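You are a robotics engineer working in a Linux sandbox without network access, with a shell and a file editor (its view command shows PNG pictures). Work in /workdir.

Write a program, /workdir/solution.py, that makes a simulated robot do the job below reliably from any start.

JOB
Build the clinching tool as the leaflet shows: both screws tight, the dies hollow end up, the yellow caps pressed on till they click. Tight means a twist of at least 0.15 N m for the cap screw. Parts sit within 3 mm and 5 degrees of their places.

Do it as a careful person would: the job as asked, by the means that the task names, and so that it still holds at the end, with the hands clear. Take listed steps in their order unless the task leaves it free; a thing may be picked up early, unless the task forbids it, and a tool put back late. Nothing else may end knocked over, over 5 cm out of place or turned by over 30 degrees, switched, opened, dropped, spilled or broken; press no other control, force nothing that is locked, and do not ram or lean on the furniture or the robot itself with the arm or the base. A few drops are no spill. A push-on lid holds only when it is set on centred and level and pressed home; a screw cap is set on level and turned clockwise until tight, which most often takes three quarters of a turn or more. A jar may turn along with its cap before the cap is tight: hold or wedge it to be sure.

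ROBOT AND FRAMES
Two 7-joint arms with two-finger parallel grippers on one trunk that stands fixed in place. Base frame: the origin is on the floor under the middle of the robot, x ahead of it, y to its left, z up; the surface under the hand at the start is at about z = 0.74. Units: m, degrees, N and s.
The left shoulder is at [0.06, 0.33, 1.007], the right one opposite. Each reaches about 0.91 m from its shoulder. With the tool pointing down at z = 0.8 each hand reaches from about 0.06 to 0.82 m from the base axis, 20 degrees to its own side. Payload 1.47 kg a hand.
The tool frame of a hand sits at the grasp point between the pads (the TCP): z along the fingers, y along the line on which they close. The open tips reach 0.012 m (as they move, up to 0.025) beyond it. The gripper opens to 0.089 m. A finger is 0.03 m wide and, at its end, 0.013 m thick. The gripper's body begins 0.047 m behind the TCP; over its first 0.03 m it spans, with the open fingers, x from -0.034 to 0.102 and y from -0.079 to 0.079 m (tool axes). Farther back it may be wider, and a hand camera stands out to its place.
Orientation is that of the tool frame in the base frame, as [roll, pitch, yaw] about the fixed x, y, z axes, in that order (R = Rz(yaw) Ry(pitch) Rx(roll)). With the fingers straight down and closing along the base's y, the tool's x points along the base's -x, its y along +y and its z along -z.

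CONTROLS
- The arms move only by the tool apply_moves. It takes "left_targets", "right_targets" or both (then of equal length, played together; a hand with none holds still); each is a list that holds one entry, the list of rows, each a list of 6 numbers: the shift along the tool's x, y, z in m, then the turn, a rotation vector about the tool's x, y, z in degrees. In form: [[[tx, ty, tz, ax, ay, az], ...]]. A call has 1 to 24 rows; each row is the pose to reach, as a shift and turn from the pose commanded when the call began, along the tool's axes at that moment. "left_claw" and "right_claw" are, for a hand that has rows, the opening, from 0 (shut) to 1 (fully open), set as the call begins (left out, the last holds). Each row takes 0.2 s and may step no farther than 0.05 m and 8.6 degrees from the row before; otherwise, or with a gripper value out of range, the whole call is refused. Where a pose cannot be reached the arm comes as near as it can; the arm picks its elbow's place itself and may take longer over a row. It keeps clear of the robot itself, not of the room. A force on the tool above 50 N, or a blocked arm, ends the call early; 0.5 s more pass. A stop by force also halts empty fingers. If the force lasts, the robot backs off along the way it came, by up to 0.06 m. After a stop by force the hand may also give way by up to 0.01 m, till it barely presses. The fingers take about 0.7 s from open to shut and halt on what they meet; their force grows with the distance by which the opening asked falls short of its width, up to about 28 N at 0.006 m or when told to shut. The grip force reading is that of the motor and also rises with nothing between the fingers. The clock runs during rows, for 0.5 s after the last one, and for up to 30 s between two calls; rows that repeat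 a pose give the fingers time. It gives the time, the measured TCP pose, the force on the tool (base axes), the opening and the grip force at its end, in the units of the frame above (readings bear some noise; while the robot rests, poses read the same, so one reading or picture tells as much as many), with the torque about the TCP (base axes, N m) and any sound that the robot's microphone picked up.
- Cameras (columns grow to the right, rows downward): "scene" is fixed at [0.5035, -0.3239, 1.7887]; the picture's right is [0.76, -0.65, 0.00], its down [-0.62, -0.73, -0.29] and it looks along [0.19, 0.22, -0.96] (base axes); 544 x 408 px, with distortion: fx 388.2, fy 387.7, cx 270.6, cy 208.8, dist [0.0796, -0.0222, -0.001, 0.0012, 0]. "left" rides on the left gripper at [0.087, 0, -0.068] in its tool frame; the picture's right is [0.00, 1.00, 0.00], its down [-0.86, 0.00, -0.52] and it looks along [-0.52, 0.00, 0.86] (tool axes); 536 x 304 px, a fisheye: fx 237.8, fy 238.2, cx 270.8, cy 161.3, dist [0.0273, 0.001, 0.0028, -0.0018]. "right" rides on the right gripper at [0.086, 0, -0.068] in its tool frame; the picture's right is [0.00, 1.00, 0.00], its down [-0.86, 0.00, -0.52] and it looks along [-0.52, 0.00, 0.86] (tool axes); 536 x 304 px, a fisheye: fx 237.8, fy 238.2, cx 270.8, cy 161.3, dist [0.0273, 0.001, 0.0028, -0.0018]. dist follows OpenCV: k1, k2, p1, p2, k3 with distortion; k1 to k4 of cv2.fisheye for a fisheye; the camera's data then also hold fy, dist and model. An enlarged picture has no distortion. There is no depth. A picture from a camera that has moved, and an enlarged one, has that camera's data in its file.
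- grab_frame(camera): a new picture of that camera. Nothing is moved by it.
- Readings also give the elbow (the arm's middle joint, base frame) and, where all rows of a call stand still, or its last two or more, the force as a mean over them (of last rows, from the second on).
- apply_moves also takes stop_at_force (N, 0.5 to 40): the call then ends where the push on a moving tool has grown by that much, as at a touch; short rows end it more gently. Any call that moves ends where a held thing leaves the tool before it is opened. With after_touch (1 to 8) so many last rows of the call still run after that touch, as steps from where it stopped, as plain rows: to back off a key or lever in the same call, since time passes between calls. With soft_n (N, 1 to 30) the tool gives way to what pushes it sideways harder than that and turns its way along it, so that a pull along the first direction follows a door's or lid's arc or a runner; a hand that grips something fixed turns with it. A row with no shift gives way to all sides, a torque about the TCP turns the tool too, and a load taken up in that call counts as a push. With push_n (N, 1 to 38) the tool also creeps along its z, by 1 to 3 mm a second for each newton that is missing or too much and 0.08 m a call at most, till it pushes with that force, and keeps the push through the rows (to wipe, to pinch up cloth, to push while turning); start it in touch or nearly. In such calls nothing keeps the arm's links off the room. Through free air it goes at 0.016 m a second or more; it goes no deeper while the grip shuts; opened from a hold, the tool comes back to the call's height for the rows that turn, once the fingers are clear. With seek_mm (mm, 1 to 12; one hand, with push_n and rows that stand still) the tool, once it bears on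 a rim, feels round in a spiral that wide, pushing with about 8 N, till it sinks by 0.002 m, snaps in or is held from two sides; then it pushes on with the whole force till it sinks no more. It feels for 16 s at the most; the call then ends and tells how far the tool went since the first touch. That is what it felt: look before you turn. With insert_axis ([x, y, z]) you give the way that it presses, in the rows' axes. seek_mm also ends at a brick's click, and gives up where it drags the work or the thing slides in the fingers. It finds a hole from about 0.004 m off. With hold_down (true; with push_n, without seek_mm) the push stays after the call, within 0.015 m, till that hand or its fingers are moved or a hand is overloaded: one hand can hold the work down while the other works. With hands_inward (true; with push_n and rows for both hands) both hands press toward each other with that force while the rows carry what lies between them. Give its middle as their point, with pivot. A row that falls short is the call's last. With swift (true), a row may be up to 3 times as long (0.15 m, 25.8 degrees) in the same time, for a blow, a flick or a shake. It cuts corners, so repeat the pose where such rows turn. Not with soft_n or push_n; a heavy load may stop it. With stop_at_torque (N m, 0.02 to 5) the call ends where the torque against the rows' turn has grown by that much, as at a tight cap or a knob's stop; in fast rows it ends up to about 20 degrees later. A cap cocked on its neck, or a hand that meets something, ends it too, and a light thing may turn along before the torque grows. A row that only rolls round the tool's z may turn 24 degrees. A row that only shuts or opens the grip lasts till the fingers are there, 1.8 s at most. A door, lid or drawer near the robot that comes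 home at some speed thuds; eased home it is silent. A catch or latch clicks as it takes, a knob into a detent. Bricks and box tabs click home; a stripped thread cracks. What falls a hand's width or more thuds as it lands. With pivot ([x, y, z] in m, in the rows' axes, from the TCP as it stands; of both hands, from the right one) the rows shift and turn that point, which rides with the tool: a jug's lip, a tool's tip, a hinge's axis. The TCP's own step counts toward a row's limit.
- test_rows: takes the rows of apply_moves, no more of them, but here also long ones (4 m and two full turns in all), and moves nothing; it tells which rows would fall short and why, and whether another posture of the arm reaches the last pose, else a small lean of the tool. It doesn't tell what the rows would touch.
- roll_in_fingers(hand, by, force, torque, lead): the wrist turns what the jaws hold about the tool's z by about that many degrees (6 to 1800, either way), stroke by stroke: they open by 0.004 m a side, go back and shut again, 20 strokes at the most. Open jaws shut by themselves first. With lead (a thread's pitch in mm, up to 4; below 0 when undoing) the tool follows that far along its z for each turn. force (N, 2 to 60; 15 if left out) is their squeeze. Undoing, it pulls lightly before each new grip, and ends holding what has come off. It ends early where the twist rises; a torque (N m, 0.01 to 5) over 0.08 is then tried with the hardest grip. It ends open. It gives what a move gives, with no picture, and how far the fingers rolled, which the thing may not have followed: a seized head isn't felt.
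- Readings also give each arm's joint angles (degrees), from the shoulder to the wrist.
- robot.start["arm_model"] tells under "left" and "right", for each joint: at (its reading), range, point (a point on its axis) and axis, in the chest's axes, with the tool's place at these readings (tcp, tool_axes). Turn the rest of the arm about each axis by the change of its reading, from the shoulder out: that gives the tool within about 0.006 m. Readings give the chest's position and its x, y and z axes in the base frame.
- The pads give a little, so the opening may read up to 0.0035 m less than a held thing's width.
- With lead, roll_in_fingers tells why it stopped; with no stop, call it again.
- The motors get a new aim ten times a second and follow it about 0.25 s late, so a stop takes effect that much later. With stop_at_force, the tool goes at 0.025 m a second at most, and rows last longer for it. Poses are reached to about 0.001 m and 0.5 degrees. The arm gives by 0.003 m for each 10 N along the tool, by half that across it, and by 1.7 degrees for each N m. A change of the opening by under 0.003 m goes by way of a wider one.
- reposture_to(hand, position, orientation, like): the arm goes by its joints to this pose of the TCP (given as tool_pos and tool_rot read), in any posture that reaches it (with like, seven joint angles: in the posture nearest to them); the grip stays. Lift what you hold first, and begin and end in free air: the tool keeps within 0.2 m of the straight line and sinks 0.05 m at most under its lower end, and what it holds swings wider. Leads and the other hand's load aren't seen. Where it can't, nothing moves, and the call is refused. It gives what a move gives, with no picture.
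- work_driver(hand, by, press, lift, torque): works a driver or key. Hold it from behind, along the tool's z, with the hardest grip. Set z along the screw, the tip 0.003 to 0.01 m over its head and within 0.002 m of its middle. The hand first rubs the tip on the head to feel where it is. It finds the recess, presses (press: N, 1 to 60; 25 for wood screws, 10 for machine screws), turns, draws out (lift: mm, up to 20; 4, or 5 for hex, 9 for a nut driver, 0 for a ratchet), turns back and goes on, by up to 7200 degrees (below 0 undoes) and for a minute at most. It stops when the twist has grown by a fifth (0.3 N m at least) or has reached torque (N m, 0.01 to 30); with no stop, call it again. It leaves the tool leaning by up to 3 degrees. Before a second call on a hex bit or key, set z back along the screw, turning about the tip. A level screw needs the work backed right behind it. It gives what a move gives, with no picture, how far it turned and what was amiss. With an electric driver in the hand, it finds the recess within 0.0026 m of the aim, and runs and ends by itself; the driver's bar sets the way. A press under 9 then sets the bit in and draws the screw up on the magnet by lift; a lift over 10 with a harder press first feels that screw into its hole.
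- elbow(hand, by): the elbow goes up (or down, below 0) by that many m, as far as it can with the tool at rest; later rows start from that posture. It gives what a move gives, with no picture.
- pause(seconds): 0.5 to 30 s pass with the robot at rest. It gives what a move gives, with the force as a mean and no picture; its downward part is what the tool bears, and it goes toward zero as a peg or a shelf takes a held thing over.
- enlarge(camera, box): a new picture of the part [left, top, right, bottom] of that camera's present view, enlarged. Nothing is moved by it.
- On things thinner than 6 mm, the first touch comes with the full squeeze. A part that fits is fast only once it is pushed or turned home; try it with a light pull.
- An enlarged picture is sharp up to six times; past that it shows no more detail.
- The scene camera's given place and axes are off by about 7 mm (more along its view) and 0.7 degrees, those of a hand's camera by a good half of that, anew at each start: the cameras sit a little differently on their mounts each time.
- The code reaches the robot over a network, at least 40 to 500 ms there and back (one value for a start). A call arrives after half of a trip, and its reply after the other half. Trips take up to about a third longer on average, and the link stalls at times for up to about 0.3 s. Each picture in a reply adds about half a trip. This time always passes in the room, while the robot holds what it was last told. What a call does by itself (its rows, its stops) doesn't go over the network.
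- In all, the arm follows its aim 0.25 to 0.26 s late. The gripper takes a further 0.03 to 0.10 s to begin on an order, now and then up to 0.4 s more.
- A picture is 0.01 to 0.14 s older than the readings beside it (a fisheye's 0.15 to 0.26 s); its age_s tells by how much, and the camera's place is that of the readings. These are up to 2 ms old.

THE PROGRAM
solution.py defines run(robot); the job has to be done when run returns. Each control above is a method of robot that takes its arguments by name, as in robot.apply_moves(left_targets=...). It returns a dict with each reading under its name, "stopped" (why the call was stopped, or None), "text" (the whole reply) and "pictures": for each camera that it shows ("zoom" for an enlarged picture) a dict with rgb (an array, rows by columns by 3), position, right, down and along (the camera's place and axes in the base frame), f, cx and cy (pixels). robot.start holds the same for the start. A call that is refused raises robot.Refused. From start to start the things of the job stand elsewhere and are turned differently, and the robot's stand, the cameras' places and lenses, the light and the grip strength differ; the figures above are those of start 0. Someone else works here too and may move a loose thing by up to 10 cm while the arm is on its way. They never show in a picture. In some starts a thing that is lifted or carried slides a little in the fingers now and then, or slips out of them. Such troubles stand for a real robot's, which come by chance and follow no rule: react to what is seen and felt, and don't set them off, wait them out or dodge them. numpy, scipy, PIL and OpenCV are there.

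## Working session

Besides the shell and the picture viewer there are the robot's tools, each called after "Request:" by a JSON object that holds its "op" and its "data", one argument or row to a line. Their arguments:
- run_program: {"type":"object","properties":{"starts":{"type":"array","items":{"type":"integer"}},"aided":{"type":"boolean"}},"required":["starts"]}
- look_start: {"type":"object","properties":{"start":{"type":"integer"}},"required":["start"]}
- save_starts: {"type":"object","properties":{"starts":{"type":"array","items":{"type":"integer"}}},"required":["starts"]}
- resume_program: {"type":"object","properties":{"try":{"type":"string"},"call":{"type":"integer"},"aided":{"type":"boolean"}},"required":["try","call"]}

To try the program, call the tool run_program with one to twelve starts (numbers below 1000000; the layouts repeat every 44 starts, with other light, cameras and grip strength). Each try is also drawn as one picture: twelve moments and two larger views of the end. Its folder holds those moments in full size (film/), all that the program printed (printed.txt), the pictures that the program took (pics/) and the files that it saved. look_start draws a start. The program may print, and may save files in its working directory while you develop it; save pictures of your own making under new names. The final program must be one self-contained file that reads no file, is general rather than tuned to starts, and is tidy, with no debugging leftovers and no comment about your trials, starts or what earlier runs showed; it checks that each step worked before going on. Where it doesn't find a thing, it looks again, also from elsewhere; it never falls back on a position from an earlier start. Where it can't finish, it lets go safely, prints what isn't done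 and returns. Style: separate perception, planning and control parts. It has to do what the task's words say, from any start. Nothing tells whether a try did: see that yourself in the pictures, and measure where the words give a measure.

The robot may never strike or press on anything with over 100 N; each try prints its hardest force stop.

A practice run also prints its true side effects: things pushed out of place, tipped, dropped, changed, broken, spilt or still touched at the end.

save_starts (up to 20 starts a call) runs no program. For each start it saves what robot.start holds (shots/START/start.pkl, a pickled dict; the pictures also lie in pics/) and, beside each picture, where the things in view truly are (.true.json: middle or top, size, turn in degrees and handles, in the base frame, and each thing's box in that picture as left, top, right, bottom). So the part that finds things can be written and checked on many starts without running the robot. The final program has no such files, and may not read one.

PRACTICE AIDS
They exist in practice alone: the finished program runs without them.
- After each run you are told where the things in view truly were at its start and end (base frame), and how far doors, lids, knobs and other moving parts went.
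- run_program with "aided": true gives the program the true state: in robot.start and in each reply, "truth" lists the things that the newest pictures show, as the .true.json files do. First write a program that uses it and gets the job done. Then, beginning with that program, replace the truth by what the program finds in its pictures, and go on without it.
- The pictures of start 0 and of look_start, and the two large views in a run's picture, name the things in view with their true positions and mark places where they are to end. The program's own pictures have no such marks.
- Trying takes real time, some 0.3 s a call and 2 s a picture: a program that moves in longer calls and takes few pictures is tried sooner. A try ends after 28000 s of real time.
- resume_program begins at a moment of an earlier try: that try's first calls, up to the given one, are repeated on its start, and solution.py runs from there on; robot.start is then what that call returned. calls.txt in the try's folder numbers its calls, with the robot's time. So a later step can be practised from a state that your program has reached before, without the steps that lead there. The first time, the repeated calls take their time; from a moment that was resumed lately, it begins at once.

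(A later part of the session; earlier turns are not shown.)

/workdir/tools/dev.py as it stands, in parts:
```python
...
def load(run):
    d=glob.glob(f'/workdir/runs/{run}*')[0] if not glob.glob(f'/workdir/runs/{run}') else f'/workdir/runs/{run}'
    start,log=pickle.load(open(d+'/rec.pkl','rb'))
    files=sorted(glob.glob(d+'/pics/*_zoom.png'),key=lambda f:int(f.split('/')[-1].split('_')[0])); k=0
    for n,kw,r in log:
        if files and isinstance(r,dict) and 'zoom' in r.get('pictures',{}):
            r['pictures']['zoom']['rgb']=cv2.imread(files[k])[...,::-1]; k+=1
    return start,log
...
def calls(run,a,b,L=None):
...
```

Request:
{"op": "run_program", "data": {
  "starts": [0,1,9,14,11,16,17,19],
  "aided": true
}}

```text
start 0: the program ran to its end; ended at 1134 s after 648 calls; force stops 0; side effects: none; picture: runs/025_start0/film.png
truly, at the start (base frame, m): die block middle [0.709, 0.284, 0.749], turned -107.0 degrees; clinch die middle [0.575, 0.173, 0.755], turned -177.0 degrees; guide pillar middle [0.598, 0.07, 0.792], turned 39.0 degrees; die spring middle [0.598, -0.274, 0.762], turned 130.0 degrees; clinch die middle [0.603, -0.035, 0.755], turned -15.0 degrees; guide pillar middle [0.6, 0.272, 0.792], turned 131.0 degrees; die spring middle [0.592, -0.166, 0.762], turned -144.0 degrees; punch plate middle [0.847, -0.218, 0.77], turned 67.0 degrees; cap screw middle [0.889, 0.193, 0.756], turned -172.0 degrees; stop cap middle [0.637, -0.33, 0.75], turned -5.0 degrees; cap screw middle [0.765, 0.029, 0.756], turned -69.0 degrees; stop cap middle [0.588, -0.502, 0.75], turned 59.0 degrees; t-handle hex key middle [0.69, -0.532, 0.811], turned -90.0 degrees
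truly, at the end (base frame, m): die block middle [0.72, -0.15, 0.774], turned -90.0 degrees; clinch die middle [0.72, -0.136, 0.78], turned -135.0 degrees; guide pillar middle [0.72, -0.234, 0.797], turned 11.0 degrees; die spring middle [0.72, -0.234, 0.792], turned 134.0 degrees; clinch die middle [0.72, -0.164, 0.78], turned -72.0 degrees; guide pillar middle [0.72, -0.066, 0.797], turned 105.0 degrees; die spring middle [0.72, -0.066, 0.792], turned -148.0 degrees; punch plate middle [0.719, -0.15, 0.83], turned 90.0 degrees; stop cap middle [0.72, -0.234, 0.844], turned -7.0 degrees; cap screw middle [0.72, -0.19, 0.775], turned -105.0 degrees; stop cap middle [0.72, -0.066, 0.844], turned 152.0 degrees; t-handle hex key middle [0.691, -0.529, 0.811], turned -90.0 degrees
The clinching tool is built.

start 1: the program ran to its end; ended at 1525 s after 761 calls; force stops 0; side effects: none; picture: runs/025_start1/film.png
truly, at the start (base frame, m): die block middle [0.391, 0.36, 0.749], turned -110.0 degrees; clinch die middle [0.37, 0.567, 0.755], turned -67.0 degrees; guide pillar middle [0.66, 0.236, 0.792], turned -176.0 degrees; die spring middle [0.6, 0.101, 0.762], turned 161.0 degrees; clinch die middle [0.692, 0.339, 0.755], turned 44.0 degrees; guide pillar middle [0.345, 0.157, 0.792], turned 43.0 degrees; die spring middle [0.5, -0.223, 0.762], turned 141.0 degrees; punch plate middle [0.455, -0.042, 0.776], turned -58.0 degrees; cap screw middle [0.6, 0.404, 0.755], turned -58.0 degrees; stop cap middle [0.344, 0.049, 0.75], turned -41.0 degrees; cap screw middle [0.503, 0.362, 0.756], turned -83.0 degrees; stop cap middle [0.337, -0.031, 0.75], turned 90.0 degrees; t-handle hex key middle [0.44, -0.282, 0.811], turned -90.0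 degrees
truly, at the end (base frame, m): die block middle [0.47, 0.1, 0.774], turned 90.0 degrees; clinch die middle [0.47, 0.114, 0.78], turned 180.0 degrees; guide pillar middle [0.47, 0.184, 0.797], turned 155.0 degrees; die spring middle [0.47, 0.015, 0.792], turned 118.0 degrees; clinch die middle [0.47, 0.086, 0.78], turned -58.0 degrees; guide pillar middle [0.47, 0.016, 0.797], turned 43.0 degrees; die spring middle [0.47, 0.185, 0.792], turned -73.0 degrees; punch plate middle [0.47, 0.099, 0.83], turned -90.0 degrees; cap screw middle [0.47, 0.06, 0.775], turned 154.0 degrees; stop cap middle [0.47, 0.016, 0.844], turned -21.0 degrees; cap screw middle [0.47, 0.14, 0.775], turned 56.0 degrees; stop cap middle [0.47, 0.184, 0.844], turned 100.0 degrees; t-handle hex key middle [0.44, -0.279, 0.811], turned -90.0 degrees
Trying to fit cap screw 1 of 2: the cap screw has slipped out of the fingers.
Trying to fit cap screw 1 of 2: the cap screw has slipped out of the fingers.
Trying to fit yellow cap 2 of 2: the yellow cap could not be gripped.
The clinching tool is built.

start 9: the program ran to its end; ended at 2152 s after 1068 calls; force stops 0; side effects: none; picture: runs/025_start9/film.png
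truly, at the start (base frame, m): die block middle [0.403, 0.193, 0.749], turned -6.0 degrees; clinch die middle [0.356, 0.313, 0.755], turned 6.0 degrees; guide pillar middle [0.417, 0.279, 0.792], turned 18.0 degrees; die spring middle [0.659, -0.184, 0.762], turned -115.0 degrees; clinch die middle [0.443, 0.341, 0.755], turned -57.0 degrees; guide pillar middle [0.388, 0.371, 0.792], turned -64.0 degrees; die spring middle [0.37, -0.151, 0.762], turned -51.0 degrees; punch plate middle [0.584, -0.396, 0.766], turned 171.0 degrees; cap screw middle [0.53, 0.24, 0.745], turned 84.0 degrees; stop cap middle [0.383, -0.26, 0.75], turned -139.0 degrees; cap screw middle [0.736, 0.313, 0.756], turned 106.0 degrees; stop cap middle [0.504, -0.212, 0.75], turned 146.0 degrees; t-handle hex key middle [0.44, -0.382, 0.811], turned -90.0 degrees; leaflet middle [0.831, -0.055, 0.873], turned -85.0 degrees
truly, at the end (base frame, m): die block middle [0.47, 0.0, 0.774], turned -90.0 degrees; clinch die middle [0.47, -0.014, 0.78], turned -74.0 degrees; guide pillar middle [0.47, -0.084, 0.797], turned -32.0 degrees; die spring middle [0.471, 0.085, 0.792], turned -85.0 degrees; clinch die middle [0.471, 0.014, 0.78], turned -168.0 degrees; guide pillar middle [0.47, 0.084, 0.797], turned -88.0 degrees; die spring middle [0.47, -0.084, 0.792], turned -41.0 degrees; punch plate middle [0.47, 0.0, 0.83], turned -90.0 degrees; cap screw middle [0.47, 0.04, 0.775], turned 102.0 degrees; stop cap middle [0.47, 0.084, 0.844], turned -83.0 degrees; cap screw middle [0.47, -0.04, 0.775], turned -84.0 degrees; stop cap middle [0.47, -0.084, 0.844], turned 162.0 degrees; t-handle hex key middle [0.441, -0.378, 0.811], turned -90.0 degrees
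Trying to fit cap screw 1 of 2: the cap screw has slipped out of the fingers.
Trying to fit cap screw 2 of 2: the cap screw has slipped out of the fingers.
Trying to fit cap screw 2 of 2: the cap screw could not be gripped.
The clinching tool is built.

start 14: the program ran to its end; ended at 3259 s after 1295 calls; force stops 1, the hardest at 50 N; side effects: none; picture: runs/025_start14/film.png
truly, at the start (base frame, m): die block middle [0.73, 0.37, 0.749], turned -148.0 degrees; clinch die middle [0.284, 0.328, 0.755], turned 116.0 degrees; guide pillar middle [0.615, 0.488, 0.792], turned -86.0 degrees; die spring middle [0.477, -0.276, 0.762], turned 143.0 degrees; clinch die middle [0.511, 0.225, 0.755], turned 163.0 degrees; guide pillar middle [0.655, 0.28, 0.792], turned -4.0 degrees; die spring middle [0.332, -0.05, 0.762], turned 32.0 degrees; punch plate middle [0.493, -0.179, 0.76], turned 3.0 degrees; cap screw middle [0.372, 0.247, 0.756], turned -7.0 degrees; stop cap middle [0.412, -0.286, 0.75], turned -140.0 degrees; cap screw middle [0.346, 0.351, 0.756], turned -178.0 degrees; stop cap middle [0.323, -0.309, 0.75], turned -98.0 degrees; t-handle hex key middle [0.44, -0.382, 0.811], turned -90.0 degrees; leaflet middle [0.74, 0.024, 0.873], turned -87.0 degrees
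truly, at the end (base frame, m): die block middle [0.47, 0.0, 0.774], turned 90.0 degrees; clinch die middle [0.47, 0.014, 0.78], turned 127.0 degrees; guide pillar middle [0.47, 0.084, 0.797], turned -144.0 degrees; die spring middle [0.47, 0.084, 0.792], turned 168.0 degrees; clinch die middle [0.47, -0.015, 0.78], turned 77.0 degrees; guide pillar middle [0.47, -0.084, 0.797], turned -68.0 degrees; die spring middle [0.471, -0.084, 0.792], turned 36.0 degrees; punch plate middle [0.47, 0.0, 0.83], turned 90.0 degrees; cap screw middle [0.47, -0.04, 0.775], turned -40.0 degrees; stop cap middle [0.47, 0.084, 0.844], turned 172.0 degrees; cap screw middle [0.47, 0.04, 0.775], turned 112.0 degrees; stop cap middle [0.47, -0.084, 0.844], turned -87.0 degrees; t-handle hex key middle [0.439, -0.382, 0.811], turned -90.0 degrees
Trying to fit yellow cap 1 of 2: the yellow cap has slipped out of the fingers.
Trying to fit yellow cap 1 of 2: no good grip on the yellow cap was found.
Trying to fit yellow cap 1 of 2: no good grip on the yellow cap was found.
Trying to fit yellow cap 1 of 2: the yellow cap is not where it was.
Trying to fit yellow cap 1 of 2: no good grip on the yellow cap was found.
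The clinching tool is built.

start 11: the program ran to its end; ended at 1027 s after 570 calls; force stops 0; side effects: none; picture: runs/025_start11/film.png
truly, at the start (base frame, m): die block middle [0.653, 0.198, 0.749], turned -68.0 degrees; clinch die middle [0.358, 0.226, 0.755], turned 169.0 degrees; guide pillar middle [0.301, 0.186, 0.792], turned 114.0 degrees; die spring middle [0.349, -0.144, 0.762], turned -14.0 degrees; clinch die middle [0.458, 0.261, 0.755], turned -8.0 degrees; guide pillar middle [0.534, 0.52, 0.792], turned 22.0 degrees; die spring middle [0.622, 0.041, 0.762], turned 83.0 degrees; punch plate middle [0.633, -0.313, 0.77], turned 170.0 degrees; cap screw middle [0.646, 0.425, 0.756], turned -78.0 degrees; stop cap middle [0.346, -0.305, 0.75], turned -141.0 degrees; cap screw middle [0.576, 0.176, 0.76], turned -170.0 degrees; stop cap middle [0.641, -0.092, 0.75], turned -172.0 degrees; t-handle hex key middle [0.44, -0.382, 0.811], turned -90.0 degrees; leaflet middle [0.84, 0.047, 0.873], turned -96.0 degrees
truly, at the end (base frame, m): die block middle [0.47, 0.0, 0.774], turned -90.0 degrees; clinch die middle [0.47, -0.015, 0.78], turned -166.0 degrees; guide pillar middle [0.47, -0.084, 0.797], turned 80.0 degrees; die spring middle [0.471, -0.084, 0.792], turned -17.0 degrees; clinch die middle [0.47, 0.013, 0.78], turned -96.0 degrees; guide pillar middle [0.47, 0.084, 0.797], turned -30.0 degrees; die spring middle [0.47, 0.084, 0.792], turned 59.0 degrees; punch plate middle [0.47, 0.0, 0.83], turned 90.0 degrees; cap screw middle [0.47, 0.04, 0.775], turned -122.0 degrees; stop cap middle [0.47, 0.084, 0.844], turned -102.0 degrees; cap screw middle [0.47, -0.04, 0.775], turned 172.0 degrees;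 stop cap middle [0.47, -0.084, 0.844], turned -163.0 degrees; t-handle hex key middle [0.44, -0.38, 0.811], turned -90.0 degrees
The clinching tool is built.

start 16: the program ran to its end; ended at 1277 s after 657 calls; force stops 0; side effects: none; picture: runs/025_start16/film.png
truly, at the start (base frame, m): die block middle [0.419, 0.174, 0.749], turned -77.0 degrees; clinch die middle [0.511, 0.466, 0.755], turned 46.0 degrees; guide pillar middle [0.645, 0.506, 0.792], turned -45.0 degrees; die spring middle [0.724, -0.145, 0.762], turned -6.0 degrees; clinch die middle [0.506, 0.267, 0.755], turned -127.0 degrees; guide pillar middle [0.492, 0.375, 0.792], turned 2.0 degrees; die spring middle [0.566, -0.215, 0.762], turned 12.0 degrees; punch plate middle [0.755, -0.309, 0.77], turned 2.0 degrees; cap screw middle [0.658, -0.029, 0.756], turned 132.0 degrees; stop cap middle [0.478, -0.032, 0.75], turned 171.0 degrees; cap screw middle [0.477, 0.214, 0.756], turned 22.0 degrees; stop cap middle [0.425, -0.21, 0.75], turned 139.0 degrees; t-handle hex key middle [0.54, -0.382, 0.811], turned -90.0 degrees
truly, at the end (base frame, m): die block middle [0.57, 0.0, 0.774], turned -90.0 degrees; clinch die middle [0.57, 0.015, 0.78], turned -105.0 degrees; guide pillar middle [0.57, 0.084, 0.797], turned -101.0 degrees; die spring middle [0.57, 0.084, 0.792], turned 41.0 degrees; clinch die middle [0.571, -0.014, 0.78], turned 163.0 degrees; guide pillar middle [0.57, -0.084, 0.797], turned -50.0 degrees; die spring middle [0.569, -0.084, 0.792], turned -9.0 degrees; punch plate middle [0.57, 0.0, 0.83], turned 90.0 degrees; stop cap middle [0.57, -0.084, 0.844], turned 40.0 degrees; cap screw middle [0.57, 0.04, 0.775], turned 4.0 degrees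; stop cap middle [0.57, 0.084, 0.844], turned 171.0 degrees; t-handle hex key middle [0.541, -0.381, 0.811], turned -90.0 degrees
The clinching tool is built.

start 17: the program ran to its end; ended at 1261 s after 630 calls; force stops 0; side effects: none; picture: runs/025_start17/film.png
truly, at the start (base frame, m): die block middle [0.296, 0.239, 0.749], turned 83.0 degrees; clinch die middle [0.266, 0.072, 0.755], turned 21.0 degrees; guide pillar middle [0.372, 0.263, 0.792], turned 127.0 degrees; die spring middle [0.599, -0.229, 0.762], turned 28.0 degrees; clinch die middle [0.366, 0.213, 0.755], turned 42.0 degrees; guide pillar middle [0.608, 0.285, 0.792], turned 147.0 degrees; die spring middle [0.631, -0.376, 0.762], turned -167.0 degrees; punch plate middle [0.373, -0.189, 0.76], turned -178.0 degrees; cap screw middle [0.555, 0.134, 0.756], turned -132.0 degrees; stop cap middle [0.52, -0.16, 0.75], turned 23.0 degrees; cap screw middle [0.658, 0.439, 0.756], turned -63.0 degrees; stop cap middle [0.517, 0.063, 0.75], turned -15.0 degrees; t-handle hex key middle [0.39, -0.382, 0.811], turned -90.0 degrees
truly, at the end (base frame, m): die block middle [0.42, 0.001, 0.774], turned 90.0 degrees; clinch die middle [0.42, -0.013, 0.78], turned 32.0 degrees; guide pillar middle [0.42, -0.084, 0.797], turned 73.0 degrees; die spring middle [0.42, -0.084, 0.792], turned 67.0 degrees; clinch die middle [0.42, 0.015, 0.78], turned 46.0 degrees; guide pillar middle [0.42, 0.084, 0.797], turned 96.0 degrees; die spring middle [0.42, 0.084, 0.792], turned -97.0 degrees; punch plate middle [0.421, 0.0, 0.83], turned -90.0 degrees; cap screw middle [0.42, -0.04, 0.775], turned 136.0 degrees; stop cap middle [0.42, -0.084, 0.844], turned 44.0 degrees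; cap screw middle [0.42, 0.04, 0.775], turned -120.0 degrees; stop cap middle [0.42, 0.084, 0.844], turned -44.0 degrees; t-handle hex key middle [0.39, -0.381, 0.811], turned -90.0 degrees
Trying to fit die 1 of 2: the die is not where it was.
The clinching tool is built.

start 19: the program ran to its end; ended at 1353 s after 788 calls; force stops 0; side effects: none; picture: runs/025_start19/film.png
truly, at the start (base frame, m): die block middle [0.543, 0.224, 0.749], turned 4.0 degrees; clinch die middle [0.521, 0.34, 0.755], turned 46.0 degrees; guide pillar middle [0.447, 0.48, 0.792], turned 31.0 degrees; die spring middle [0.558, -0.26, 0.762], turned -112.0 degrees; clinch die middle [0.456, 0.396, 0.755], turned -102.0 degrees; guide pillar middle [0.735, -0.008, 0.792], turned -35.0 degrees; die spring middle [0.483, -0.156, 0.762], turned 2.0 degrees; punch plate middle [0.744, -0.258, 0.766], turned -96.0 degrees; cap screw middle [0.687, 0.098, 0.756], turned 48.0 degrees; stop cap middle [0.39, 0.055, 0.75], turned -168.0 degrees; cap screw middle [0.44, 0.343, 0.756], turned -139.0 degrees; stop cap middle [0.427, -0.115, 0.75], turned -140.0 degrees; t-handle hex key middle [0.54, -0.382, 0.811], turned -90.0 degrees
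truly, at the end (base frame, m): die block middle [0.57, 0.001, 0.774], turned -90.0 degrees; clinch die middle [0.57, -0.013, 0.78], turned -43.0 degrees; guide pillar middle [0.57, 0.084, 0.797], turned -11.0 degrees; die spring middle [0.57, 0.084, 0.792], turned -45.0 degrees; clinch die middle [0.57, 0.015, 0.78], turned -130.0 degrees; guide pillar middle [0.57, -0.084, 0.797], turned -26.0 degrees; die spring middle [0.569, -0.084, 0.792], turned 11.0 degrees; punch plate middle [0.569, 0.0, 0.83], turned -90.0 degrees; cap screw middle [0.57, -0.04, 0.775], turned 35.0 degrees; stop cap middle [0.57, 0.084, 0.844], turned -154.0 degrees; cap screw middle [0.57, 0.04, 0.775], turned 171.0 degrees; stop cap middle [0.57, -0.084, 0.844], turned -166.0 degrees; t-handle hex key middle [0.54, -0.378, 0.811], turned -90.0 degrees
Trying to fit die block 1 of 1: the die block is not home.
Trying to fit spring 2 of 2: the spring has slipped out of the fingers.
The clinching tool is built.
```

```bash
cd /workdir; awk '/TROUBLE the yellow cap has slipped/{f=1} f' runs/025_start14/trace.txt | head -130 | cut -c1-170
```

```text
 556  1116 TROUBLE the yellow cap has slipped out of the fingers
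 556  1116 recover done 
 571  1141 find_on_seat yellow cap none 
 571  1141 discover yellow cap [ 0.4064 -0.1546  0.7498] T180 q0.89 [4.4s]
 585  1172 find_on_seat yellow cap none 
 585  1172 discover yellow cap [ 0.4066 -0.1548  0.7498] T180 q0.87 
 585  1172 plan_move yellow cap INF [21.2s]
 585  1172 find_obstacle yellow cap itself 
 585  1172 plan_drag yellow cap R c0.7 stage[ 0.41 -0.19] T180 w0 b1000 lean25/25 spin4/12 d(0.0 -40.0 0.0)mm (0.0 0.0 0.0)deg [34.6s]
 608  1241 find_on_seat yellow cap none 
 608  1241 discover yellow cap [ 0.4083 -0.1903  0.7498] T180 q0.91 [3.3s]
 608  1241 plan_move yellow cap INF [22.7s]
 608  1241 find_obstacle yellow cap itself 
 608  1241 plan_drag yellow cap L c0.0 stage[ 0.34 -0.21] T180 w0 b1000 lean0/0 spin-5/2 d(-68.2 -15.6 0.0)mm (0.0 0.0 0.0)deg [49.7s]
 634  1321 find_on_seat yellow cap none 
 634  1321 discover yellow cap [ 0.3425 -0.2055  0.7498] T180 q0.90 
 634  1321 plan_move yellow cap INF [21.8s]
 634  1321 plan_move yellow cap INF [22.2s]
 634  1321 find_obstacle yellow cap itself [22.2s]
 634  1321 plan_drag yellow cap L c0.0 stage[ 0.33 -0.17] T180 w0 b1000 lean0/0 spin1/1 d(-17.4 36.0 0.0)mm (0.0 0.0 0.0)deg [46.9s]
 654  1383 find_on_seat yellow cap none 
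 654  1383 discover yellow cap [ 0.3265 -0.1699  0.7498] T180 q0.85 
 654  1383 plan_move yellow cap INF [20.9s]
 654  1383 plan_move yellow cap INF [15.0s]
 654  1383 find_obstacle yellow cap itself [15.0s]
 654  1383 plan_drag yellow cap L c0.0 stage[ 0.34 -0.21] T180 w0 b1000 lean0/0 spin2/2 d(17.4 -36.0 0.0)mm (0.0 0.0 0.0)deg [26.3s]
 674  1446 find_on_seat yellow cap none 
 674  1446 discover yellow cap [ 0.3443 -0.2045  0.7498] T180 q0.89 
 674  1446 plan_move yellow cap INF [22.0s]
 674  1446 plan_move yellow cap INF [21.0s]
 674  1446 find_obstacle yellow cap itself [21.0s]
 674  1446 plan_drag yellow cap L c0.0 stage[ 0.36 -0.19] T180 w0 b1000 lean0/0 spin3/1 d(15.6 12.5 0.0)mm (0.0 0.0 0.0)deg [46.7s]
 694  1507 find_on_seat yellow cap none 
 694  1507 discover yellow cap [ 0.3599 -0.1921  0.7498] T180 q0.83 [3.0s]
 694  1507 plan_move yellow cap INF [22.3s]
 694  1507 plan_move yellow cap INF [20.4s]
 694  1507 find_obstacle yellow cap itself [20.4s]
 694  1507 plan_drag yellow cap L c0.0 stage[ 0.38 -0.2 ] T180 w0 b1000 lean0/0 spin1/-1 d(19.5 -4.5 0.0)mm (0.0 0.0 0.0)deg [40.4s]
 714  1568 find_on_seat yellow cap none 
 714  1568 discover yellow cap [ 0.3775 -0.1967  0.7498] T180 q0.80 [3.6s]
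 714  1568 plan_move yellow cap INF [20.5s]
 714  1568 plan_move yellow cap INF [20.3s]
 714  1568 find_obstacle yellow cap itself [20.3s]
 714  1568 plan_drag yellow cap L c0.0 stage[ 0.36 -0.19] T180 w0 b1000 lean0/0 spin-1/0 d(-19.5 4.5 0.0)mm (0.0 0.0 0.0)deg [52.6s]
 734  1629 find_on_seat yellow cap none 
 734  1629 discover yellow cap [ 0.362  -0.1947  0.7498] T180 q0.90 [3.7s]
 734  1629 plan_move yellow cap INF [18.6s]
 734  1629 plan_move yellow cap INF [20.6s]
 734  1629 find_obstacle yellow cap itself [20.6s]
 734  1629 plan_drag yellow cap L c0.0 stage[ 0.33 -0.13] T180 w0 b1000 lean0/0 spin1/1 d(-30.4 63.1 0.0)mm (0.0 0.0 0.0)deg [31.3s]
 742  1678 TROUBLE no good grip on the yellow cap was found
 746  1688 recover done 
 759  1708 find_on_seat yellow cap none 
 759  1708 discover yellow cap [ 0.3329 -0.1346  0.7498] T180 q0.86 
 759  1708 plan_move yellow cap INF [20.0s]
 759  1708 find_obstacle yellow cap itself 
 759  1708 plan_drag yellow cap L c0.0 stage[ 0.36 -0.2 ] T180 w0 b1000 lean0/0 spin-1/-0 d(30.4 -63.1 0.0)mm (0.0 0.0 0.0)deg [28.6s]
 780  1773 find_on_seat yellow cap none 
 780  1773 discover yellow cap [ 0.3614 -0.1951  0.7497] T180 q0.86 
 780  1773 plan_move yellow cap INF [11.6s]
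 780  1773 plan_move yellow cap INF [10.8s]
 780  1773 find_obstacle yellow cap itself [10.8s]
 780  1773 plan_drag yellow cap L c0.0 stage[ 0.33 -0.13] T180 w0 b1000 lean0/0 spin1/1 d(-30.4 63.1 0.0)mm (0.0 0.0 0.0)deg [24.5s]
 801  1838 find_on_seat yellow cap none 
 801  1838 discover yellow cap [ 0.3327 -0.1363  0.7498] T180 q0.90 
 801  1838 plan_move yellow cap INF [9.4s]
 801  1838 find_obstacle yellow cap itself 
 801  1838 plan_drag yellow cap L c0.0 stage[ 0.36 -0.2 ] T180 w0 b1000 lean0/0 spin0/1 d(30.4 -63.1 0.0)mm (0.0 0.0 0.0)deg [24.1s]
 822  1903 find_on_seat yellow cap none 
 822  1903 discover yellow cap [ 0.361  -0.1947  0.7498] T180 q0.89 
 822  1903 plan_move yellow cap INF [13.5s]
 822  1903 plan_move yellow cap INF [11.3s]
 822  1903 find_obstacle yellow cap itself [11.3s]
 822  1903 plan_drag yellow cap L c0.0 stage[ 0.34 -0.2 ] T180 w0 b1000 lean0/0 spin0/2 d(-19.5 -4.5 0.0)mm (0.0 0.0 0.0)deg [35.0s]
 842  1964 find_on_seat yellow cap none 
 842  1964 discover yellow cap [ 0.3418 -0.1994  0.7498] T180 q0.86 
 842  1964 plan_move yellow cap INF [21.0s]
 842  1964 plan_move yellow cap INF [12.6s]
 842  1964 find_obstacle yellow cap itself [12.6s]
 842  1964 plan_drag yellow cap L c0.0 stage[ 0.33 -0.18] T180 w0 b1000 lean0/0 spin3/3 d(-8.7 18.0 0.0)mm (0.0 0.0 0.0)deg [33.3s]
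 862  2025 find_on_seat yellow cap none 
 862  2025 discover yellow cap [ 0.3336 -0.1832  0.7498] T180 q0.89 
 862  2025 plan_move yellow cap INF [15.7s]
 862  2025 plan_move yellow cap INF [16.8s]
 862  2025 find_obstacle yellow cap itself [16.8s]
 862  2025 plan_drag yellow cap L c0.0 stage[ 0.32 -0.17] T180 w0 b1000 lean0/0 spin1/1 d(-8.7 18.0 0.0)mm (0.0 0.0 0.0)deg [25.8s]
 882  2086 find_on_seat yellow cap none 
 882  2086 discover yellow cap [ 0.3258 -0.166   0.7497] T180 q0.77 
 882  2086 plan_move yellow cap INF [22.7s]
 882  2086 plan_move yellow cap INF [23.3s]
 882  2086 find_obstacle yellow cap itself [23.3s]
 882  2086 plan_drag yellow cap L c0.0 stage[ 0.39 -0.18] T180 w0 b1000 lean0/0 spin2/-3 d(68.2 -15.6 0.0)mm (0.0 0.0 0.0)deg [35.4s]
 903  2152 find_on_seat yellow cap none 
 903  2152 discover yellow cap [ 0.3929 -0.1817  0.7498] T180 q0.84 [4.2s]
 903  2152 plan_move yellow cap INF [21.7s]
 903  2152 plan_move yellow cap INF [20.9s]
 903  2152 find_obstacle yellow cap itself [20.9s]
 903  2152 plan_drag yellow cap L c0.0 stage[ 0.36 -0.21] T180 w0 b1000 lean0/0 spin-2/1 d(-31.3 -24.9 0.0)mm (0.0 0.0 0.0)deg [43.9s]
 910  2198 TROUBLE no good grip on the yellow cap was found
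 914  2210 recover done 
 928  2233 find_on_seat yellow cap none 
 928  2233 discover yellow cap [ 0.3616 -0.2062  0.7498] T0 q0.63 [7.2s]
 928  2233 plan_move yellow cap R c0.9 seat w26 b13 lean0/0 spin1/-1 
 936  2261 track yellow cap False q0.00 d(0.0 0.0 0.0)mm (0.0 0.0 0.0)deg 
 936  2261 TROUBLE the yellow cap is not where it was
 936  2261 recover done 
 951  2285 find_on_seat yellow cap none 
 951  2285 discover yellow cap [ 0.2883 -0.2554  0.7498] T180 q0.87 [4.1s]
 967  2318 find_on_seat yellow cap none 
 967  2318 discover yellow cap [ 0.2884 -0.2554  0.7498] T180 q0.85 
 967  2318 plan_move yellow cap INF [17.1s]
 967  2318 plan_move yellow cap INF [17.0s]
 967  2318 find_obstacle yellow cap itself [17.0s]
 967  2318 plan_drag yellow cap L c0.0 stage[ 0.33 -0.25] T180 w0 b1000 lean0/0 spin9/6 d(39.0 8.9 0.0)mm (0.0 0.0 0.0)deg [14.6s]
 990  2391 can_follow NO 
 995  2402 find_on_seat yellow cap none 
 995  2402 discover yellow cap [ 0.3254 -0.248   0.7498] T180 q0.85 [4.2s]
 995  2402 plan_move yellow cap INF [18.6s]
 995  2402 plan_move yellow cap INF [13.5s]
 995  2402 find_obstacle yellow cap itself [13.5s]
 995  2402 plan_drag yellow cap R c0.0 stage[ 0.34 -0.24] T180 w0 b1000 lean0/0 spin-4/-4 d(19.5 4.5 0.0)mm (0.0 0.0 0.0)deg [23.5s]
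1021  2480 find_on_seat yellow cap none 
1021  2480 discover yellow cap [ 0.3443 -0.2443  0.7498] T180 q0.88 [3.0s]
1021  2480 plan_move yellow cap INF [21.4s]
1021  2480 plan_move yellow cap INF [21.3s]
1021  2480 find_obstacle yellow cap itself [21.3s]
1021  2480 plan_drag yellow cap R c0.0 stage[ 0.32 -0.25] T180 w0 b1000 lean0/0 spin-4/-4 d(-19.5 -4.5 0.0)mm (0.0 0.0 0.0)deg [38.4s]
1044  2547 find_on_seat yellow cap none 
1044  2547 discover yellow cap [ 0.3265 -0.249   0.7498] T180 q0.89 
1044  2547 plan_move yellow cap INF [21.0s]
```

View /workdir/runs/025_start14/film.png

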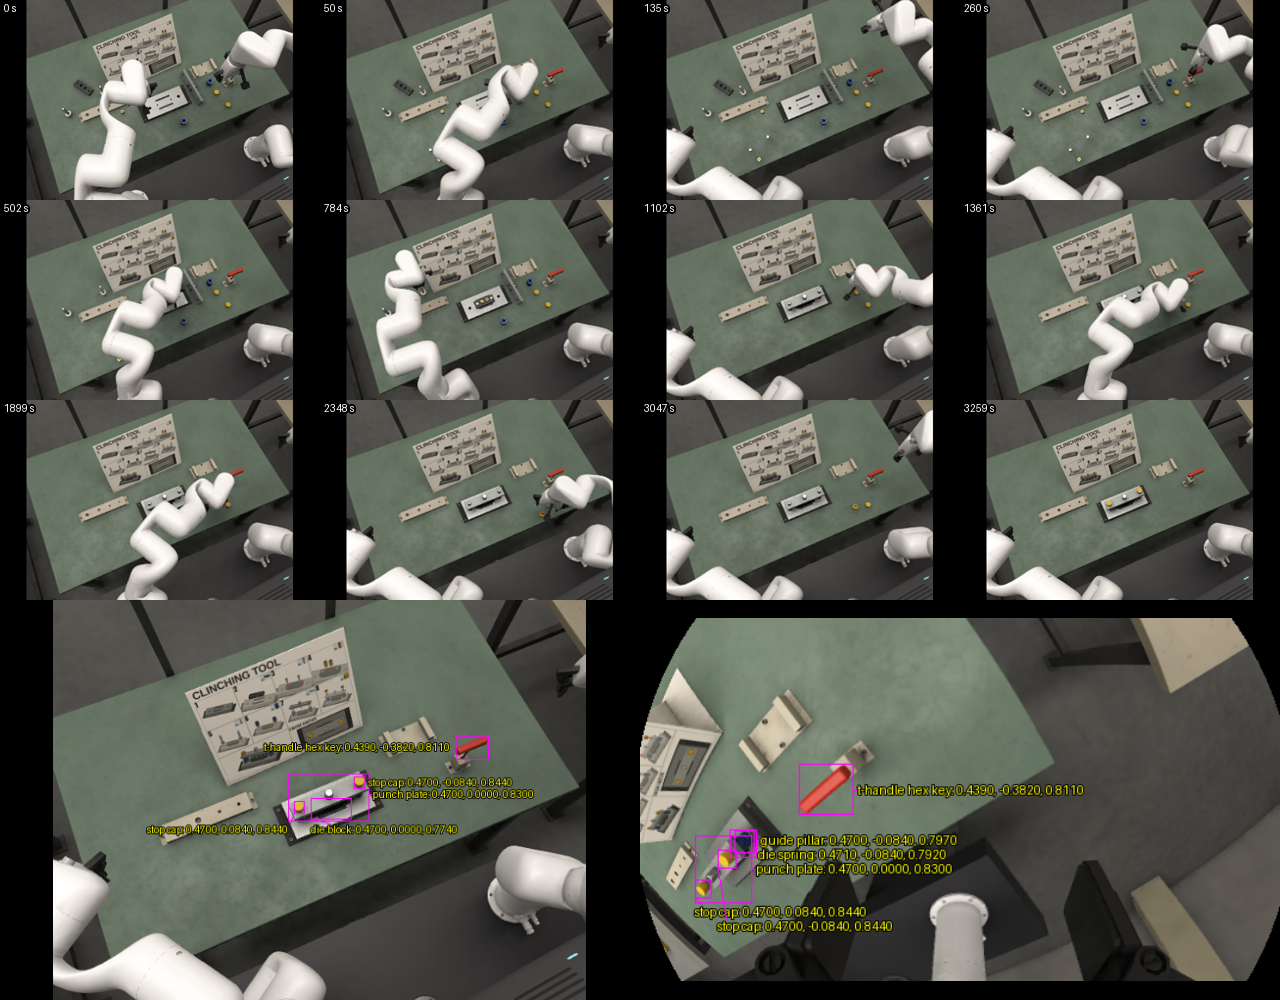

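```bash
cd /workdir; awk '/TROUBLE the yellow cap has slipped/{f=1} f' runs/025_start14/trace.txt | tail -n +131 | grep -v "find_on_seat yellow cap none\|find_obstacle" | cut -c1-170; sed -n 80,140p tools/dev.py; cat tmp/mk.py
```

```text
1044  2547 plan_move yellow cap INF [18.7s]
1044  2547 plan_drag yellow cap L c0.0 stage[ 0.34 -0.21] T180 w0 b1000 lean0/0 spin5/2 d(17.4 36.0 0.0)mm (0.0 0.0 0.0)deg [31.3s]
1070  2626 discover yellow cap [ 0.3427 -0.2147  0.7498] T180 q0.83 
1070  2626 plan_move yellow cap INF [16.3s]
1070  2626 plan_move yellow cap INF [14.0s]
1070  2626 plan_drag yellow cap L c0.0 stage[ 0.35 -0.23] T180 w0 b1000 lean0/0 spin3/3 d(8.7 -18.0 0.0)mm (0.0 0.0 0.0)deg [31.1s]
1090  2688 discover yellow cap [ 0.3515 -0.2316  0.7498] T180 q0.86 
1090  2688 plan_move yellow cap INF [20.8s]
1090  2688 plan_move yellow cap INF [21.3s]
1090  2688 plan_drag yellow cap R c0.0 stage[ 0.42 -0.22] T180 w0 b1000 lean0/0 spin-3/-2 d(68.2 15.6 0.0)mm (0.0 0.0 0.0)deg [45.3s]
1116  2771 discover yellow cap [ 0.4146 -0.2163  0.7498] T180 q0.89 
1116  2771 plan_move yellow cap INF [18.6s]
1116  2771 plan_move yellow cap INF [16.9s]
1116  2771 plan_drag yellow cap R c0.0 stage[ 0.35 -0.23] T180 w0 b1000 lean0/0 spin-2/-2 d(-68.2 -15.6 0.0)mm (0.0 0.0 0.0)deg [34.9s]
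1141  2844 discover yellow cap [ 0.3517 -0.2312  0.7498] T180 q0.91 [3.4s]
1141  2844 plan_move yellow cap INF [23.5s]
1141  2844 plan_move yellow cap INF [21.8s]
1141  2844 plan_drag yellow cap R c0.0 stage[ 0.34 -0.24] T180 w0 b1000 lean0/0 spin-4/-3 d(-15.6 -12.5 0.0)mm (0.0 0.0 0.0)deg [47.4s]
1149  2891 TROUBLE no good grip on the yellow cap was found
1152  2898 recover done 
1166  2918 discover yellow cap [ 0.323  -0.3087  0.7498] T0 q0.88 
1183  2948 discover yellow cap [ 0.3363 -0.2432  0.7497] T180 q0.89 
1183  2948 plan_move yellow cap INF [16.9s]
1183  2948 plan_move yellow cap INF [14.4s]
1183  2948 plan_drag yellow cap R c0.0 stage[ 0.39 -0.2 ] T180 w0 b1000 lean0/0 spin-2/-6 d(54.7 43.6 0.0)mm (0.0 0.0 0.0)deg [26.0s]
1207  3016 discover yellow cap [ 0.3399 -0.2412  0.7507] T179 q0.85 
1207  3016 plan_move yellow cap L c20.4 stage[0.44 0.27] T90 w26 b3 lean39/50 spin-98/-131 [22.8s]
1212  3051 can_follow NO 
1212  3051 plan_move yellow cap L c20.5 stage[0.44 0.27] T90 w26 b3 lean39/50 spin-75/-131 [13.4s]
1213  3051 can_follow NO 
1213  3051 plan_move yellow cap R c20.6 stage[ 0.54 -0.49] T90 w26 b3 lean40/50 spin74/88 [19.6s]
1218  3094 track yellow cap True q0.95 d(-0.6 1.0 -0.5)mm (0.1 -0.6 0.0)deg 
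1227  3112 fit_in_hand q0.88 d(0.0 -0.1 0.3)mm (-0.1 2.5 0.1)deg 
1234  3122 track yellow cap True q0.89 d(-1.5 0.0 -0.0)mm (0.0 0.0 -1.0)deg 
1234  3122 plan_move yellow cap R c1.2 seat w26 b13 lean0/0 spin14/-1 
1239  3130 track yellow cap True q0.92 d(0.0 -0.3 -0.0)mm (0.0 0.0 0.0)deg 
1247  3146 fit_in_hand q0.78 d(-0.1 -0.1 -0.0)mm (0.0 -0.6 0.0)deg 
1251  3153 lower short -0.0 calls 3 F[-1.66 -2.66  2.82] snap 
1255  3158 find_on_seat yellow cap q0.85 d(0.1 -0.1 -0.2)mm (-0.1 0.3 -0.0)deg 
1255  3158 plan_move yellow cap R c8.2 seat w26 b7 lean50/40 spin-123/66 [23.6s]
1261  3192 track yellow cap True q0.81 d(0.3 0.1 -0.0)mm (-0.0 -0.0 0.8)deg 
1270  3212 fit_in_hand q0.87 d(0.1 0.1 1.1)mm (0.0 -2.1 -0.1)deg 
1274  3220 lower short -0.0 calls 3 F[-0.43 -1.65  3.7 ] snap 
1278  3225 find_on_seat yellow cap q0.92 d(-0.3 -0.2 0.3)mm (-0.3 -0.2 -0.0)deg 
1291  3249 find_on_seat punch plate q0.85 d(0.1 0.0 -0.1)mm (0.2 0.1 0.0)deg 
1291  3249 find_on_seat yellow cap q0.94 d(0.1 0.1 -0.1)mm (-0.1 0.2 0.0)deg 
1291  3249 find_on_seat yellow cap q0.89 d(0.0 -0.0 0.3)mm (0.0 0.1 -0.0)deg 
        x=min(c,key=lambda x:np.linalg.norm(t.centre-x['centre'])); e=(t.centre-x['centre'])*1000
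        out.append('%s %s%.1f%s T%.0f/%d'%(t.kind.name.split()[-1][:5],'' if qs is None else 'q%.2f '%qs[id(t)],np.linalg.norm(e),'!!' if np.linalg.norm(e)>4 else '',S.tilt(t.pose),x['tilt']))
    return ' | '.join(out)
import os
def cached(run):
    f=f'/workdir/tmp/cal_{run}.pkl'
    if not os.path.exists(f):
        V,b,base=stock(run)
        pickle.dump(({h:next(v.camera.mount for v in V if v.h==h) for h in('left','right')},[(t.kind.name,t.pose) for t in b.things],b.outline),open(f,'wb'))
    m,th,o=pickle.load(open(f,'rb')); V=views(run)
    for v in V: v.camera.mount=m[v.h]
    b=S.Bench(o); K={k.name:k for k in (*S.KINDS,S.BASE,S.LEAFLET)}
    b.things=[S.Thing(K[n],p) for n,p in th]
    return V,b,b.all(S.BASE)[0]
def calls(run,a,b,L=None):
    start,log=L or load(run)
    for i in range(a,b+1):
        n,kw,r=log[i-1]
        if isinstance(r,str): print(i,n,'REFUSED',r[:150]); continue
        if 'left_tool_pos' not in r: print(i,n,{k:str(v)[:80] for k,v in r.items() if 'short' in k}); continue
        h='left' if 'left_targets' in kw or kw.get('hand')=='left' else 'right'; T=tool(r,h)
        o=' '.join('%s=%s'%(k.replace('stop_at_','').replace(h+'_',''),np.round(v,2)) for k,v in kw.items() if 'targets' not in k and k not in('hand','position','orientation','like','pivot'))
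        print(i,'%.0f'%r['clock'],h[0],n[:3],len(kw.get(h+'_targets',[[]])[0]),'%.4f %.4f %.4f'%tuple(T[:3,3]),'F%.1f %.1f %.1f'%tuple(r[h+'_wrist_force']),'Tz%.2f'%r[h+'_ft_torque'][2],'g%.1f/%.0f'%(r[h+'_finger_gap']*1000,r[h+'_grasp_force']),o,(r['stopped'] or '').split('): ')[-1][:40],r.get('heard',''))
def truething(v,kind,near=None):
    c=[t for t in v.truth if NAMES.get(t['name'])==kind.name]
    near=S.mapped(v.tool,[0,0,0.04]) if near is None else near
    x=min(c,key=lambda t:np.linalg.norm(np.subtract(t['centre'],near)))
    P=S.turn('z',x['yaw']); return S.Thing(kind,S.shifted(P,np.array(x['centre'])-S.mapped(P,kind.shape.centre)))
def thumb(v,things=(),size=400):
    im=pic(v,things,1); h,w=im.shape[:2]; s=size/max(h,w)
    im=cv2.resize(im,None,fx=s,fy=s,interpolation=cv2.INTER_AREA); o=np.zeros((size,size,3),np.uint8); o[:im.shape[0],:im.shape[1]]=im[:size,:size]
    cv2.putText(o,str(v.call),(4,16),0,0.55,(0,255,255),1); return o
def at(V,c): return min(V,key=lambda v:abs(v.call-c))
exec(open('/workdir/tools/dev.py').read())
for run in sys.argv[1:]:
    f=f'tmp/things_{run}.pkl'
    if os.path.exists(f): continue
    V=views(run); 
    k=2 if V[2].call>14 else 4
    b=S.Bench(S.table_outline(V[:k])); b.discover(S.LEAFLET,V[:k]); base=b.discover(S.BASE,V[:k])
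    W=V[k:k+20]
    S.calibrate(base,[v for v in W if v.contains(v.project(base.centre))],[],[(24,16,10,6,3,2),(10,6,3,2),(3,2,2)])
    b.track(b.all(S.LEAFLET)[0],V[:k])
    pickle.dump(({h:next(v.camera.mount for v in V if v.h==h) for h in('left','right')},[(t.kind.name,t.pose) for t in b.things],b.outline),open(f'tmp/cal_{run}.pkl','wb'))
    b.complete(W); pickle.dump([(t.kind.name,t.pose) for t in b.things],open(f,'wb')); print(run,k,len(b.things),flush=True)
```

```bash
cd /workdir; cat > tmp/q1.py <<'E'
exec(open('/workdir/tools/dev.py').read())
run='025_start14'
L=pickle.load(open(f'runs/{run}/rec.pkl','rb'))
for i,(n,kw,r) in enumerate(L[1],1):
    if isinstance(r,dict) and 'left_wrist_force' in r and (max(np.linalg.norm(r[h+'_wrist_force']) for h in('left','right'))>25 or '50' in (r['stopped'] or '')): print(i,r['stopped'])
calls(run,970,995,L)
E
OMP_NUM_THREADS=1 python3 tmp/q1.py; for s in 17 19 1 9; do echo == $s; grep -n -B4 -A6 TROUBLE runs/025_start$s/trace.txt | cut -c1-150; done
```

```text
1191 stopped in row 4 (right hand): the force on the tool passed its limit at 50 N (the readings are from after the stop); the commanded pose is now the measured one
970 2356 r app 10 0.3802 -0.5488 1.1013 F-0.5 -0.2 0.4 Tz-0.01 g89.0/0 claw=1.0  
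971 2358 r rep 0 0.3803 -0.5505 1.1001 F0.2 -0.1 -0.1 Tz-0.01 g89.0/0   
972 test_rows {}
973 test_rows {}
974 2364 l app 21 0.5139 0.0438 0.9217 F0.4 0.3 0.4 Tz0.02 g0.0/23 claw=0.0  
975 2368 l app 15 0.2797 -0.2489 0.8247 F0.5 0.5 0.6 Tz-0.01 g0.0/22 claw=0.0  
976 2372 l app 18 0.2796 -0.2483 0.7842 F0.1 0.3 1.1 Tz-0.01 g0.0/23 force=3 the force on the tool changed by as much 
977 2376 l app 16 0.3186 -0.2402 0.7844 F-1.9 0.3 5.4 Tz0.01 g0.0/22 push_n=5.1  
978 2378 l app 6 0.3190 -0.2389 0.8303 F0.1 0.3 -1.1 Tz-0.02 g0.0/23   
979 test_rows {}
980 2379 l elb 0 0.3191 -0.2393 0.8308 F-0.7 -0.8 0.5 Tz-0.01 g0.0/22 by=0.2  
981 test_rows {}
982 2383 l app 12 0.3255 -0.2292 0.8544 F-0.2 0.0 -0.2 Tz-0.03 g88.6/0 claw=1.0  
983 enlarge {}
984 test_rows {}
985 test_rows {}
986 2390 l app 21 0.3126 -0.2567 0.9012 F0.4 -0.4 -0.4 Tz-0.01 g88.6/0 claw=1.0  
987 2391 l app 3 0.3121 -0.2570 0.8573 F0.3 0.9 -0.5 Tz0.01 g88.6/0 claw=1.0  
988 enlarge {}
989 test_rows {}
990 test_rows {'left hand would fall short': 'row 9, 10, 11, 12 (row 9: the arm would meet the other arm; short by 0.008 m and'}
991 test_rows {}
992 test_rows {}
993 2398 l app 21 0.3337 -0.2512 0.8975 F-0.6 0.5 -0.7 Tz0.02 g88.6/0 claw=1.0  
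994 2402 l app 16 0.3472 -0.2446 0.8530 F0.3 0.0 0.7 Tz-0.01 g88.6/0 claw=1.0  
995 enlarge {}
== 17
38- 339   666 lower short -1.5 calls 3 F[-0.34  0.03  2.32]  
39- 343   672 track hex key True q0.80 d(0.3 0.0 -0.1)mm (0.1 -0.3 -0.2)deg 
40- 343   672 plan_move die R c2.1 seat w16 b6 lean0/0 spin-3/19 [3.2s]
41- 349   684 track die False q0.00 d(0.0 0.0 0.0)mm (0.0 0.0 0.0)deg 
42: 349   684 TROUBLE the die is not where it was
43- 349   684 recover done 
44- 370   726 find_on_seat die none 
45- 370   726 discover die [ 0.2714 -0.0225  0.755 ] T0 q0.86 
46- 370   726 plan_move die R c2.1 seat w16 b6 lean0/0 spin-11/19 
47- 379   752 track die True q0.80 d(-0.1 -0.4 -0.0)mm (0.0 0.0 0.0)deg 
48- 388   768 fit_in_hand q0.71 d(-1.3 0.3 -0.2)mm (0.2 -2.6 -0.1)deg 
== 19
15- 155   269 fit_in_hand q0.96 d(-0.0 -0.1 -0.0)mm (0.1 0.0 -0.2)deg 
16- 159   274 lower short -0.1 calls 3 F[ 0.5 -0.8 -4. ]  
17- 163   279 find_on_seat die block q0.94 d(-0.5 2.0 -0.4)mm (0.2 -0.1 0.1)deg 
18- 177   295 find_on_seat die block q0.89 d(-0.2 1.6 0.2)mm (-0.0 -0.0 0.1)deg 
19: 177   295 TROUBLE the die block is not home
20- 181   303 recover done 
21- 194   321 find_on_seat die block q0.90 d(-0.3 1.8 -0.6)mm (0.0 -0.1 0.2)deg 
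22- 194   321 discover die block [0.5701 0.0017 0.7734] T0 q0.90 
23- 194   321 plan_move die block R c1.8 seat w40 b12 lean0/0 spin57/57 
24- 203   338 track die block True q0.93 d(0.0 -0.0 0.6)mm (-0.0 0.1 -0.1)deg 
25- 210   349 fit_in_hand q0.93 d(-0.0 0.5 0.1)mm (-0.1 0.1 0.0)deg 
--
81- 563   955 lower short -0.6 calls 4 F[-0.62 -1.2   4.92]  
82- 567   960 find_on_seat spring q0.83 d(-0.0 -0.4 -0.0)mm (0.1 0.1 0.0)deg 
83- 567   960 plan_move spring R c1.1 seat w31 b20 lean0/0 spin-71/21 [4.4s]
84- 572   970 track spring True q0.75 d(-0.3 -0.4 0.0)mm (0.0 0.0 -0.0)deg 
85: 578   980 TROUBLE the spring has slipped out of the fingers
86- 578   980 recover done 
87- 592  1000 find_on_seat spring none 
88- 592  1000 discover spring [ 0.5432 -0.2835  0.7552] T90 q0.64 [3.4s]
89- 606  1020 find_on_seat spring none 
90- 606  1020 discover spring [ 0.5431 -0.2835  0.7552] T90 q0.52 [9.0s]
91- 606  1020 plan_move spring R c9.9 stage[ 0.49 -0.24] T90 w31 b17 lean10/10 spin45/-11 [34.0s]
== 1
20- 186   371 lower short 0.5 calls 3 F[-1.84  0.36  0.18]  
21- 190   376 find_on_seat die block q0.94 d(0.5 0.3 0.5)mm (-0.0 0.1 0.2)deg 
22- 190   376 plan_move cap screw L c1.7 seat w13 b7 lean0/0 spin3/3 
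23- 195   385 track cap screw True q0.75 d(0.2 0.4 0.0)mm (-0.0 0.0 -0.0)deg 
24: 200   397 TROUBLE the cap screw has slipped out of the fingers
25- 200   397 recover done 
26- 215   423 find_on_seat cap screw none 
27- 215   423 discover cap screw [0.5226 0.2469 0.7465] T90 q0.63 [18.3s]
28- 229   463 find_on_seat cap screw none 
29- 229   463 discover cap screw [0.5222 0.2467 0.7468] T91 q0.59 [12.1s]
30- 229   463 plan_move cap screw L c16.3 stage[0.43 0.44] T0 w13 b4 lean51/40 spin-139/37 
--
32- 243   506 fit_in_hand q0.66 d(-1.0 -0.1 0.7)mm (-0.0 -2.9 0.1)deg 
33- 250   517 track cap screw True q0.77 d(0.1 0.0 0.0)mm (0.0 0.0 0.0)deg 
34- 250   517 plan_move cap screw L c4.7 seat w13 b6 lean25/10 spin-59/-52 
35- 257   528 track cap screw True q0.78 d(0.0 -0.3 -0.1)mm (0.0 0.0 -0.4)deg 
36: 262   539 TROUBLE the cap screw has slipped out of the fingers
37- 262   539 recover done 
38- 278   565 find_on_seat cap screw none 
39- 278   565 discover cap screw [0.6227 0.3016 0.7457] T83 q0.56 [21.0s]
40- 292   606 find_on_seat cap screw none 
41- 292   606 discover cap screw [0.6226 0.3018 0.7457] T83 q0.60 [11.6s]
42- 292   606 plan_move cap screw L c18.4 stage[ 0.42 -0.15] T83 w13 b4 lean13/13 spin11/10 [3.9s]
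--
107- 694  1403 lower short -0.0 calls 3 F[-0.67  2.99  2.88] snap 
108- 698  1408 find_on_seat yellow cap q0.93 d(0.1 0.1 0.0)mm (0.1 0.2 -0.0)deg 
109- 698  1408 plan_move yellow cap L c0.9 seat w26 b13 lean0/0 spin-11/-10 
110- 703  1416 track yellow cap True q0.89 d(0.1 0.4 -0.0)mm (-0.0 0.0 -0.0)deg 
111: 711  1429 TROUBLE the yellow cap could not be gripped
112- 711  1429 recover done 
113- 726  1456 find_on_seat yellow cap none 
114- 726  1456 discover yellow cap [ 0.3007 -0.1099  0.7498] T0 q0.88 
115- 726  1456 plan_move yellow cap L c0.9 seat w26 b13 lean0/0 spin12/-10 
116- 731  1470 track yellow cap True q0.92 d(-0.2 -0.1 -0.0)mm (0.0 0.0 -0.0)deg 
117- 739  1486 fit_in_hand q0.81 d(-0.3 0.1 -0.5)mm (0.0 -1.1 0.0)deg 
== 9
29- 455   893 fit_in_hand q0.52 d(0.0 -0.1 -0.9)mm (0.0 0.7 -0.0)deg 
30- 465   907 track cap screw True q0.54 d(0.9 0.3 -0.0)mm (0.0 -0.0 1.4)deg 
31- 465   907 plan_move cap screw L c2.1 seat w13 b7 lean0/0 spin0/12 
32- 470   915 track cap screw True q0.76 d(0.4 0.1 0.0)mm (-0.0 0.0 -0.0)deg 
33: 475   928 TROUBLE the cap screw has slipped out of the fingers
34- 475   928 recover done 
35- 490   956 find_on_seat cap screw none 
36- 490   956 discover cap screw [0.5792 0.0543 0.7457] T83 q0.40 [19.6s]
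37- 502   994 find_on_seat cap screw none 
38- 502   994 discover cap screw [0.5788 0.0543 0.7457] T83 q0.49 [9.4s]
39- 502   994 plan_move cap screw R c14.0 seat w13 b3 lean43/40 spin-93/-57 [5.6s]
--
43- 525  1052 lower short -2.5 calls 3 F[ 0.26 -0.02  0.21]  
44- 529  1057 find_on_seat cap screw q0.80 d(-0.1 -0.1 -0.7)mm (0.1 -0.0 -0.0)deg 
45- 529  1057 plan_move cap screw L c11.3 seat w13 b3 lean53/30 spin-60/56 [6.5s]
46- 537  1080 track cap screw True q0.53 d(-0.4 0.0 -0.0)mm (0.0 0.0 -0.2)deg 
47: 542  1094 TROUBLE the cap screw has slipped out of the fingers
48- 542  1094 recover done 
49- 556  1117 find_on_seat cap screw none 
50- 556  1117 discover cap screw [0.4436 0.1251 0.7484] T80 q0.43 [17.6s]
51- 570  1155 find_on_seat cap screw none 
52- 570  1155 discover cap screw [0.4441 0.1241 0.7475] T79 q0.73 [4.4s]
53- 570  1155 plan_move cap screw INF 
--
61- 617  1262 find_on_seat cap screw none 
62- 617  1262 discover cap screw [0.4539 0.1568 0.7457] T83 q0.64 [3.3s]
63- 617  1262 plan_move cap screw R c16.7 stage[ 0.52 -0.51] T83 w33 b6 lean0/0 spin28/-22 [5.5s]
64- 622  1277 track cap screw True q0.60 d(-0.0 0.4 -0.1)mm (-0.0 -0.0 -0.3)deg 
65: 627  1288 TROUBLE the cap screw could not be gripped
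66- 627  1288 recover done 
67- 643  1311 find_on_seat cap screw none 
68- 643  1311 discover cap screw [0.4442 0.1597 0.7457] T83 q0.56 [17.5s]
69- 657  1354 find_on_seat cap screw none 
70- 657  1354 discover cap screw [0.4447 0.1597 0.7457] T83 q0.66 
71- 657  1354 plan_move cap screw L c16.7 stage[ 0.33 -0.02] T83 w33 b6 lean0/0 spin-79/51 [6.4s]
```

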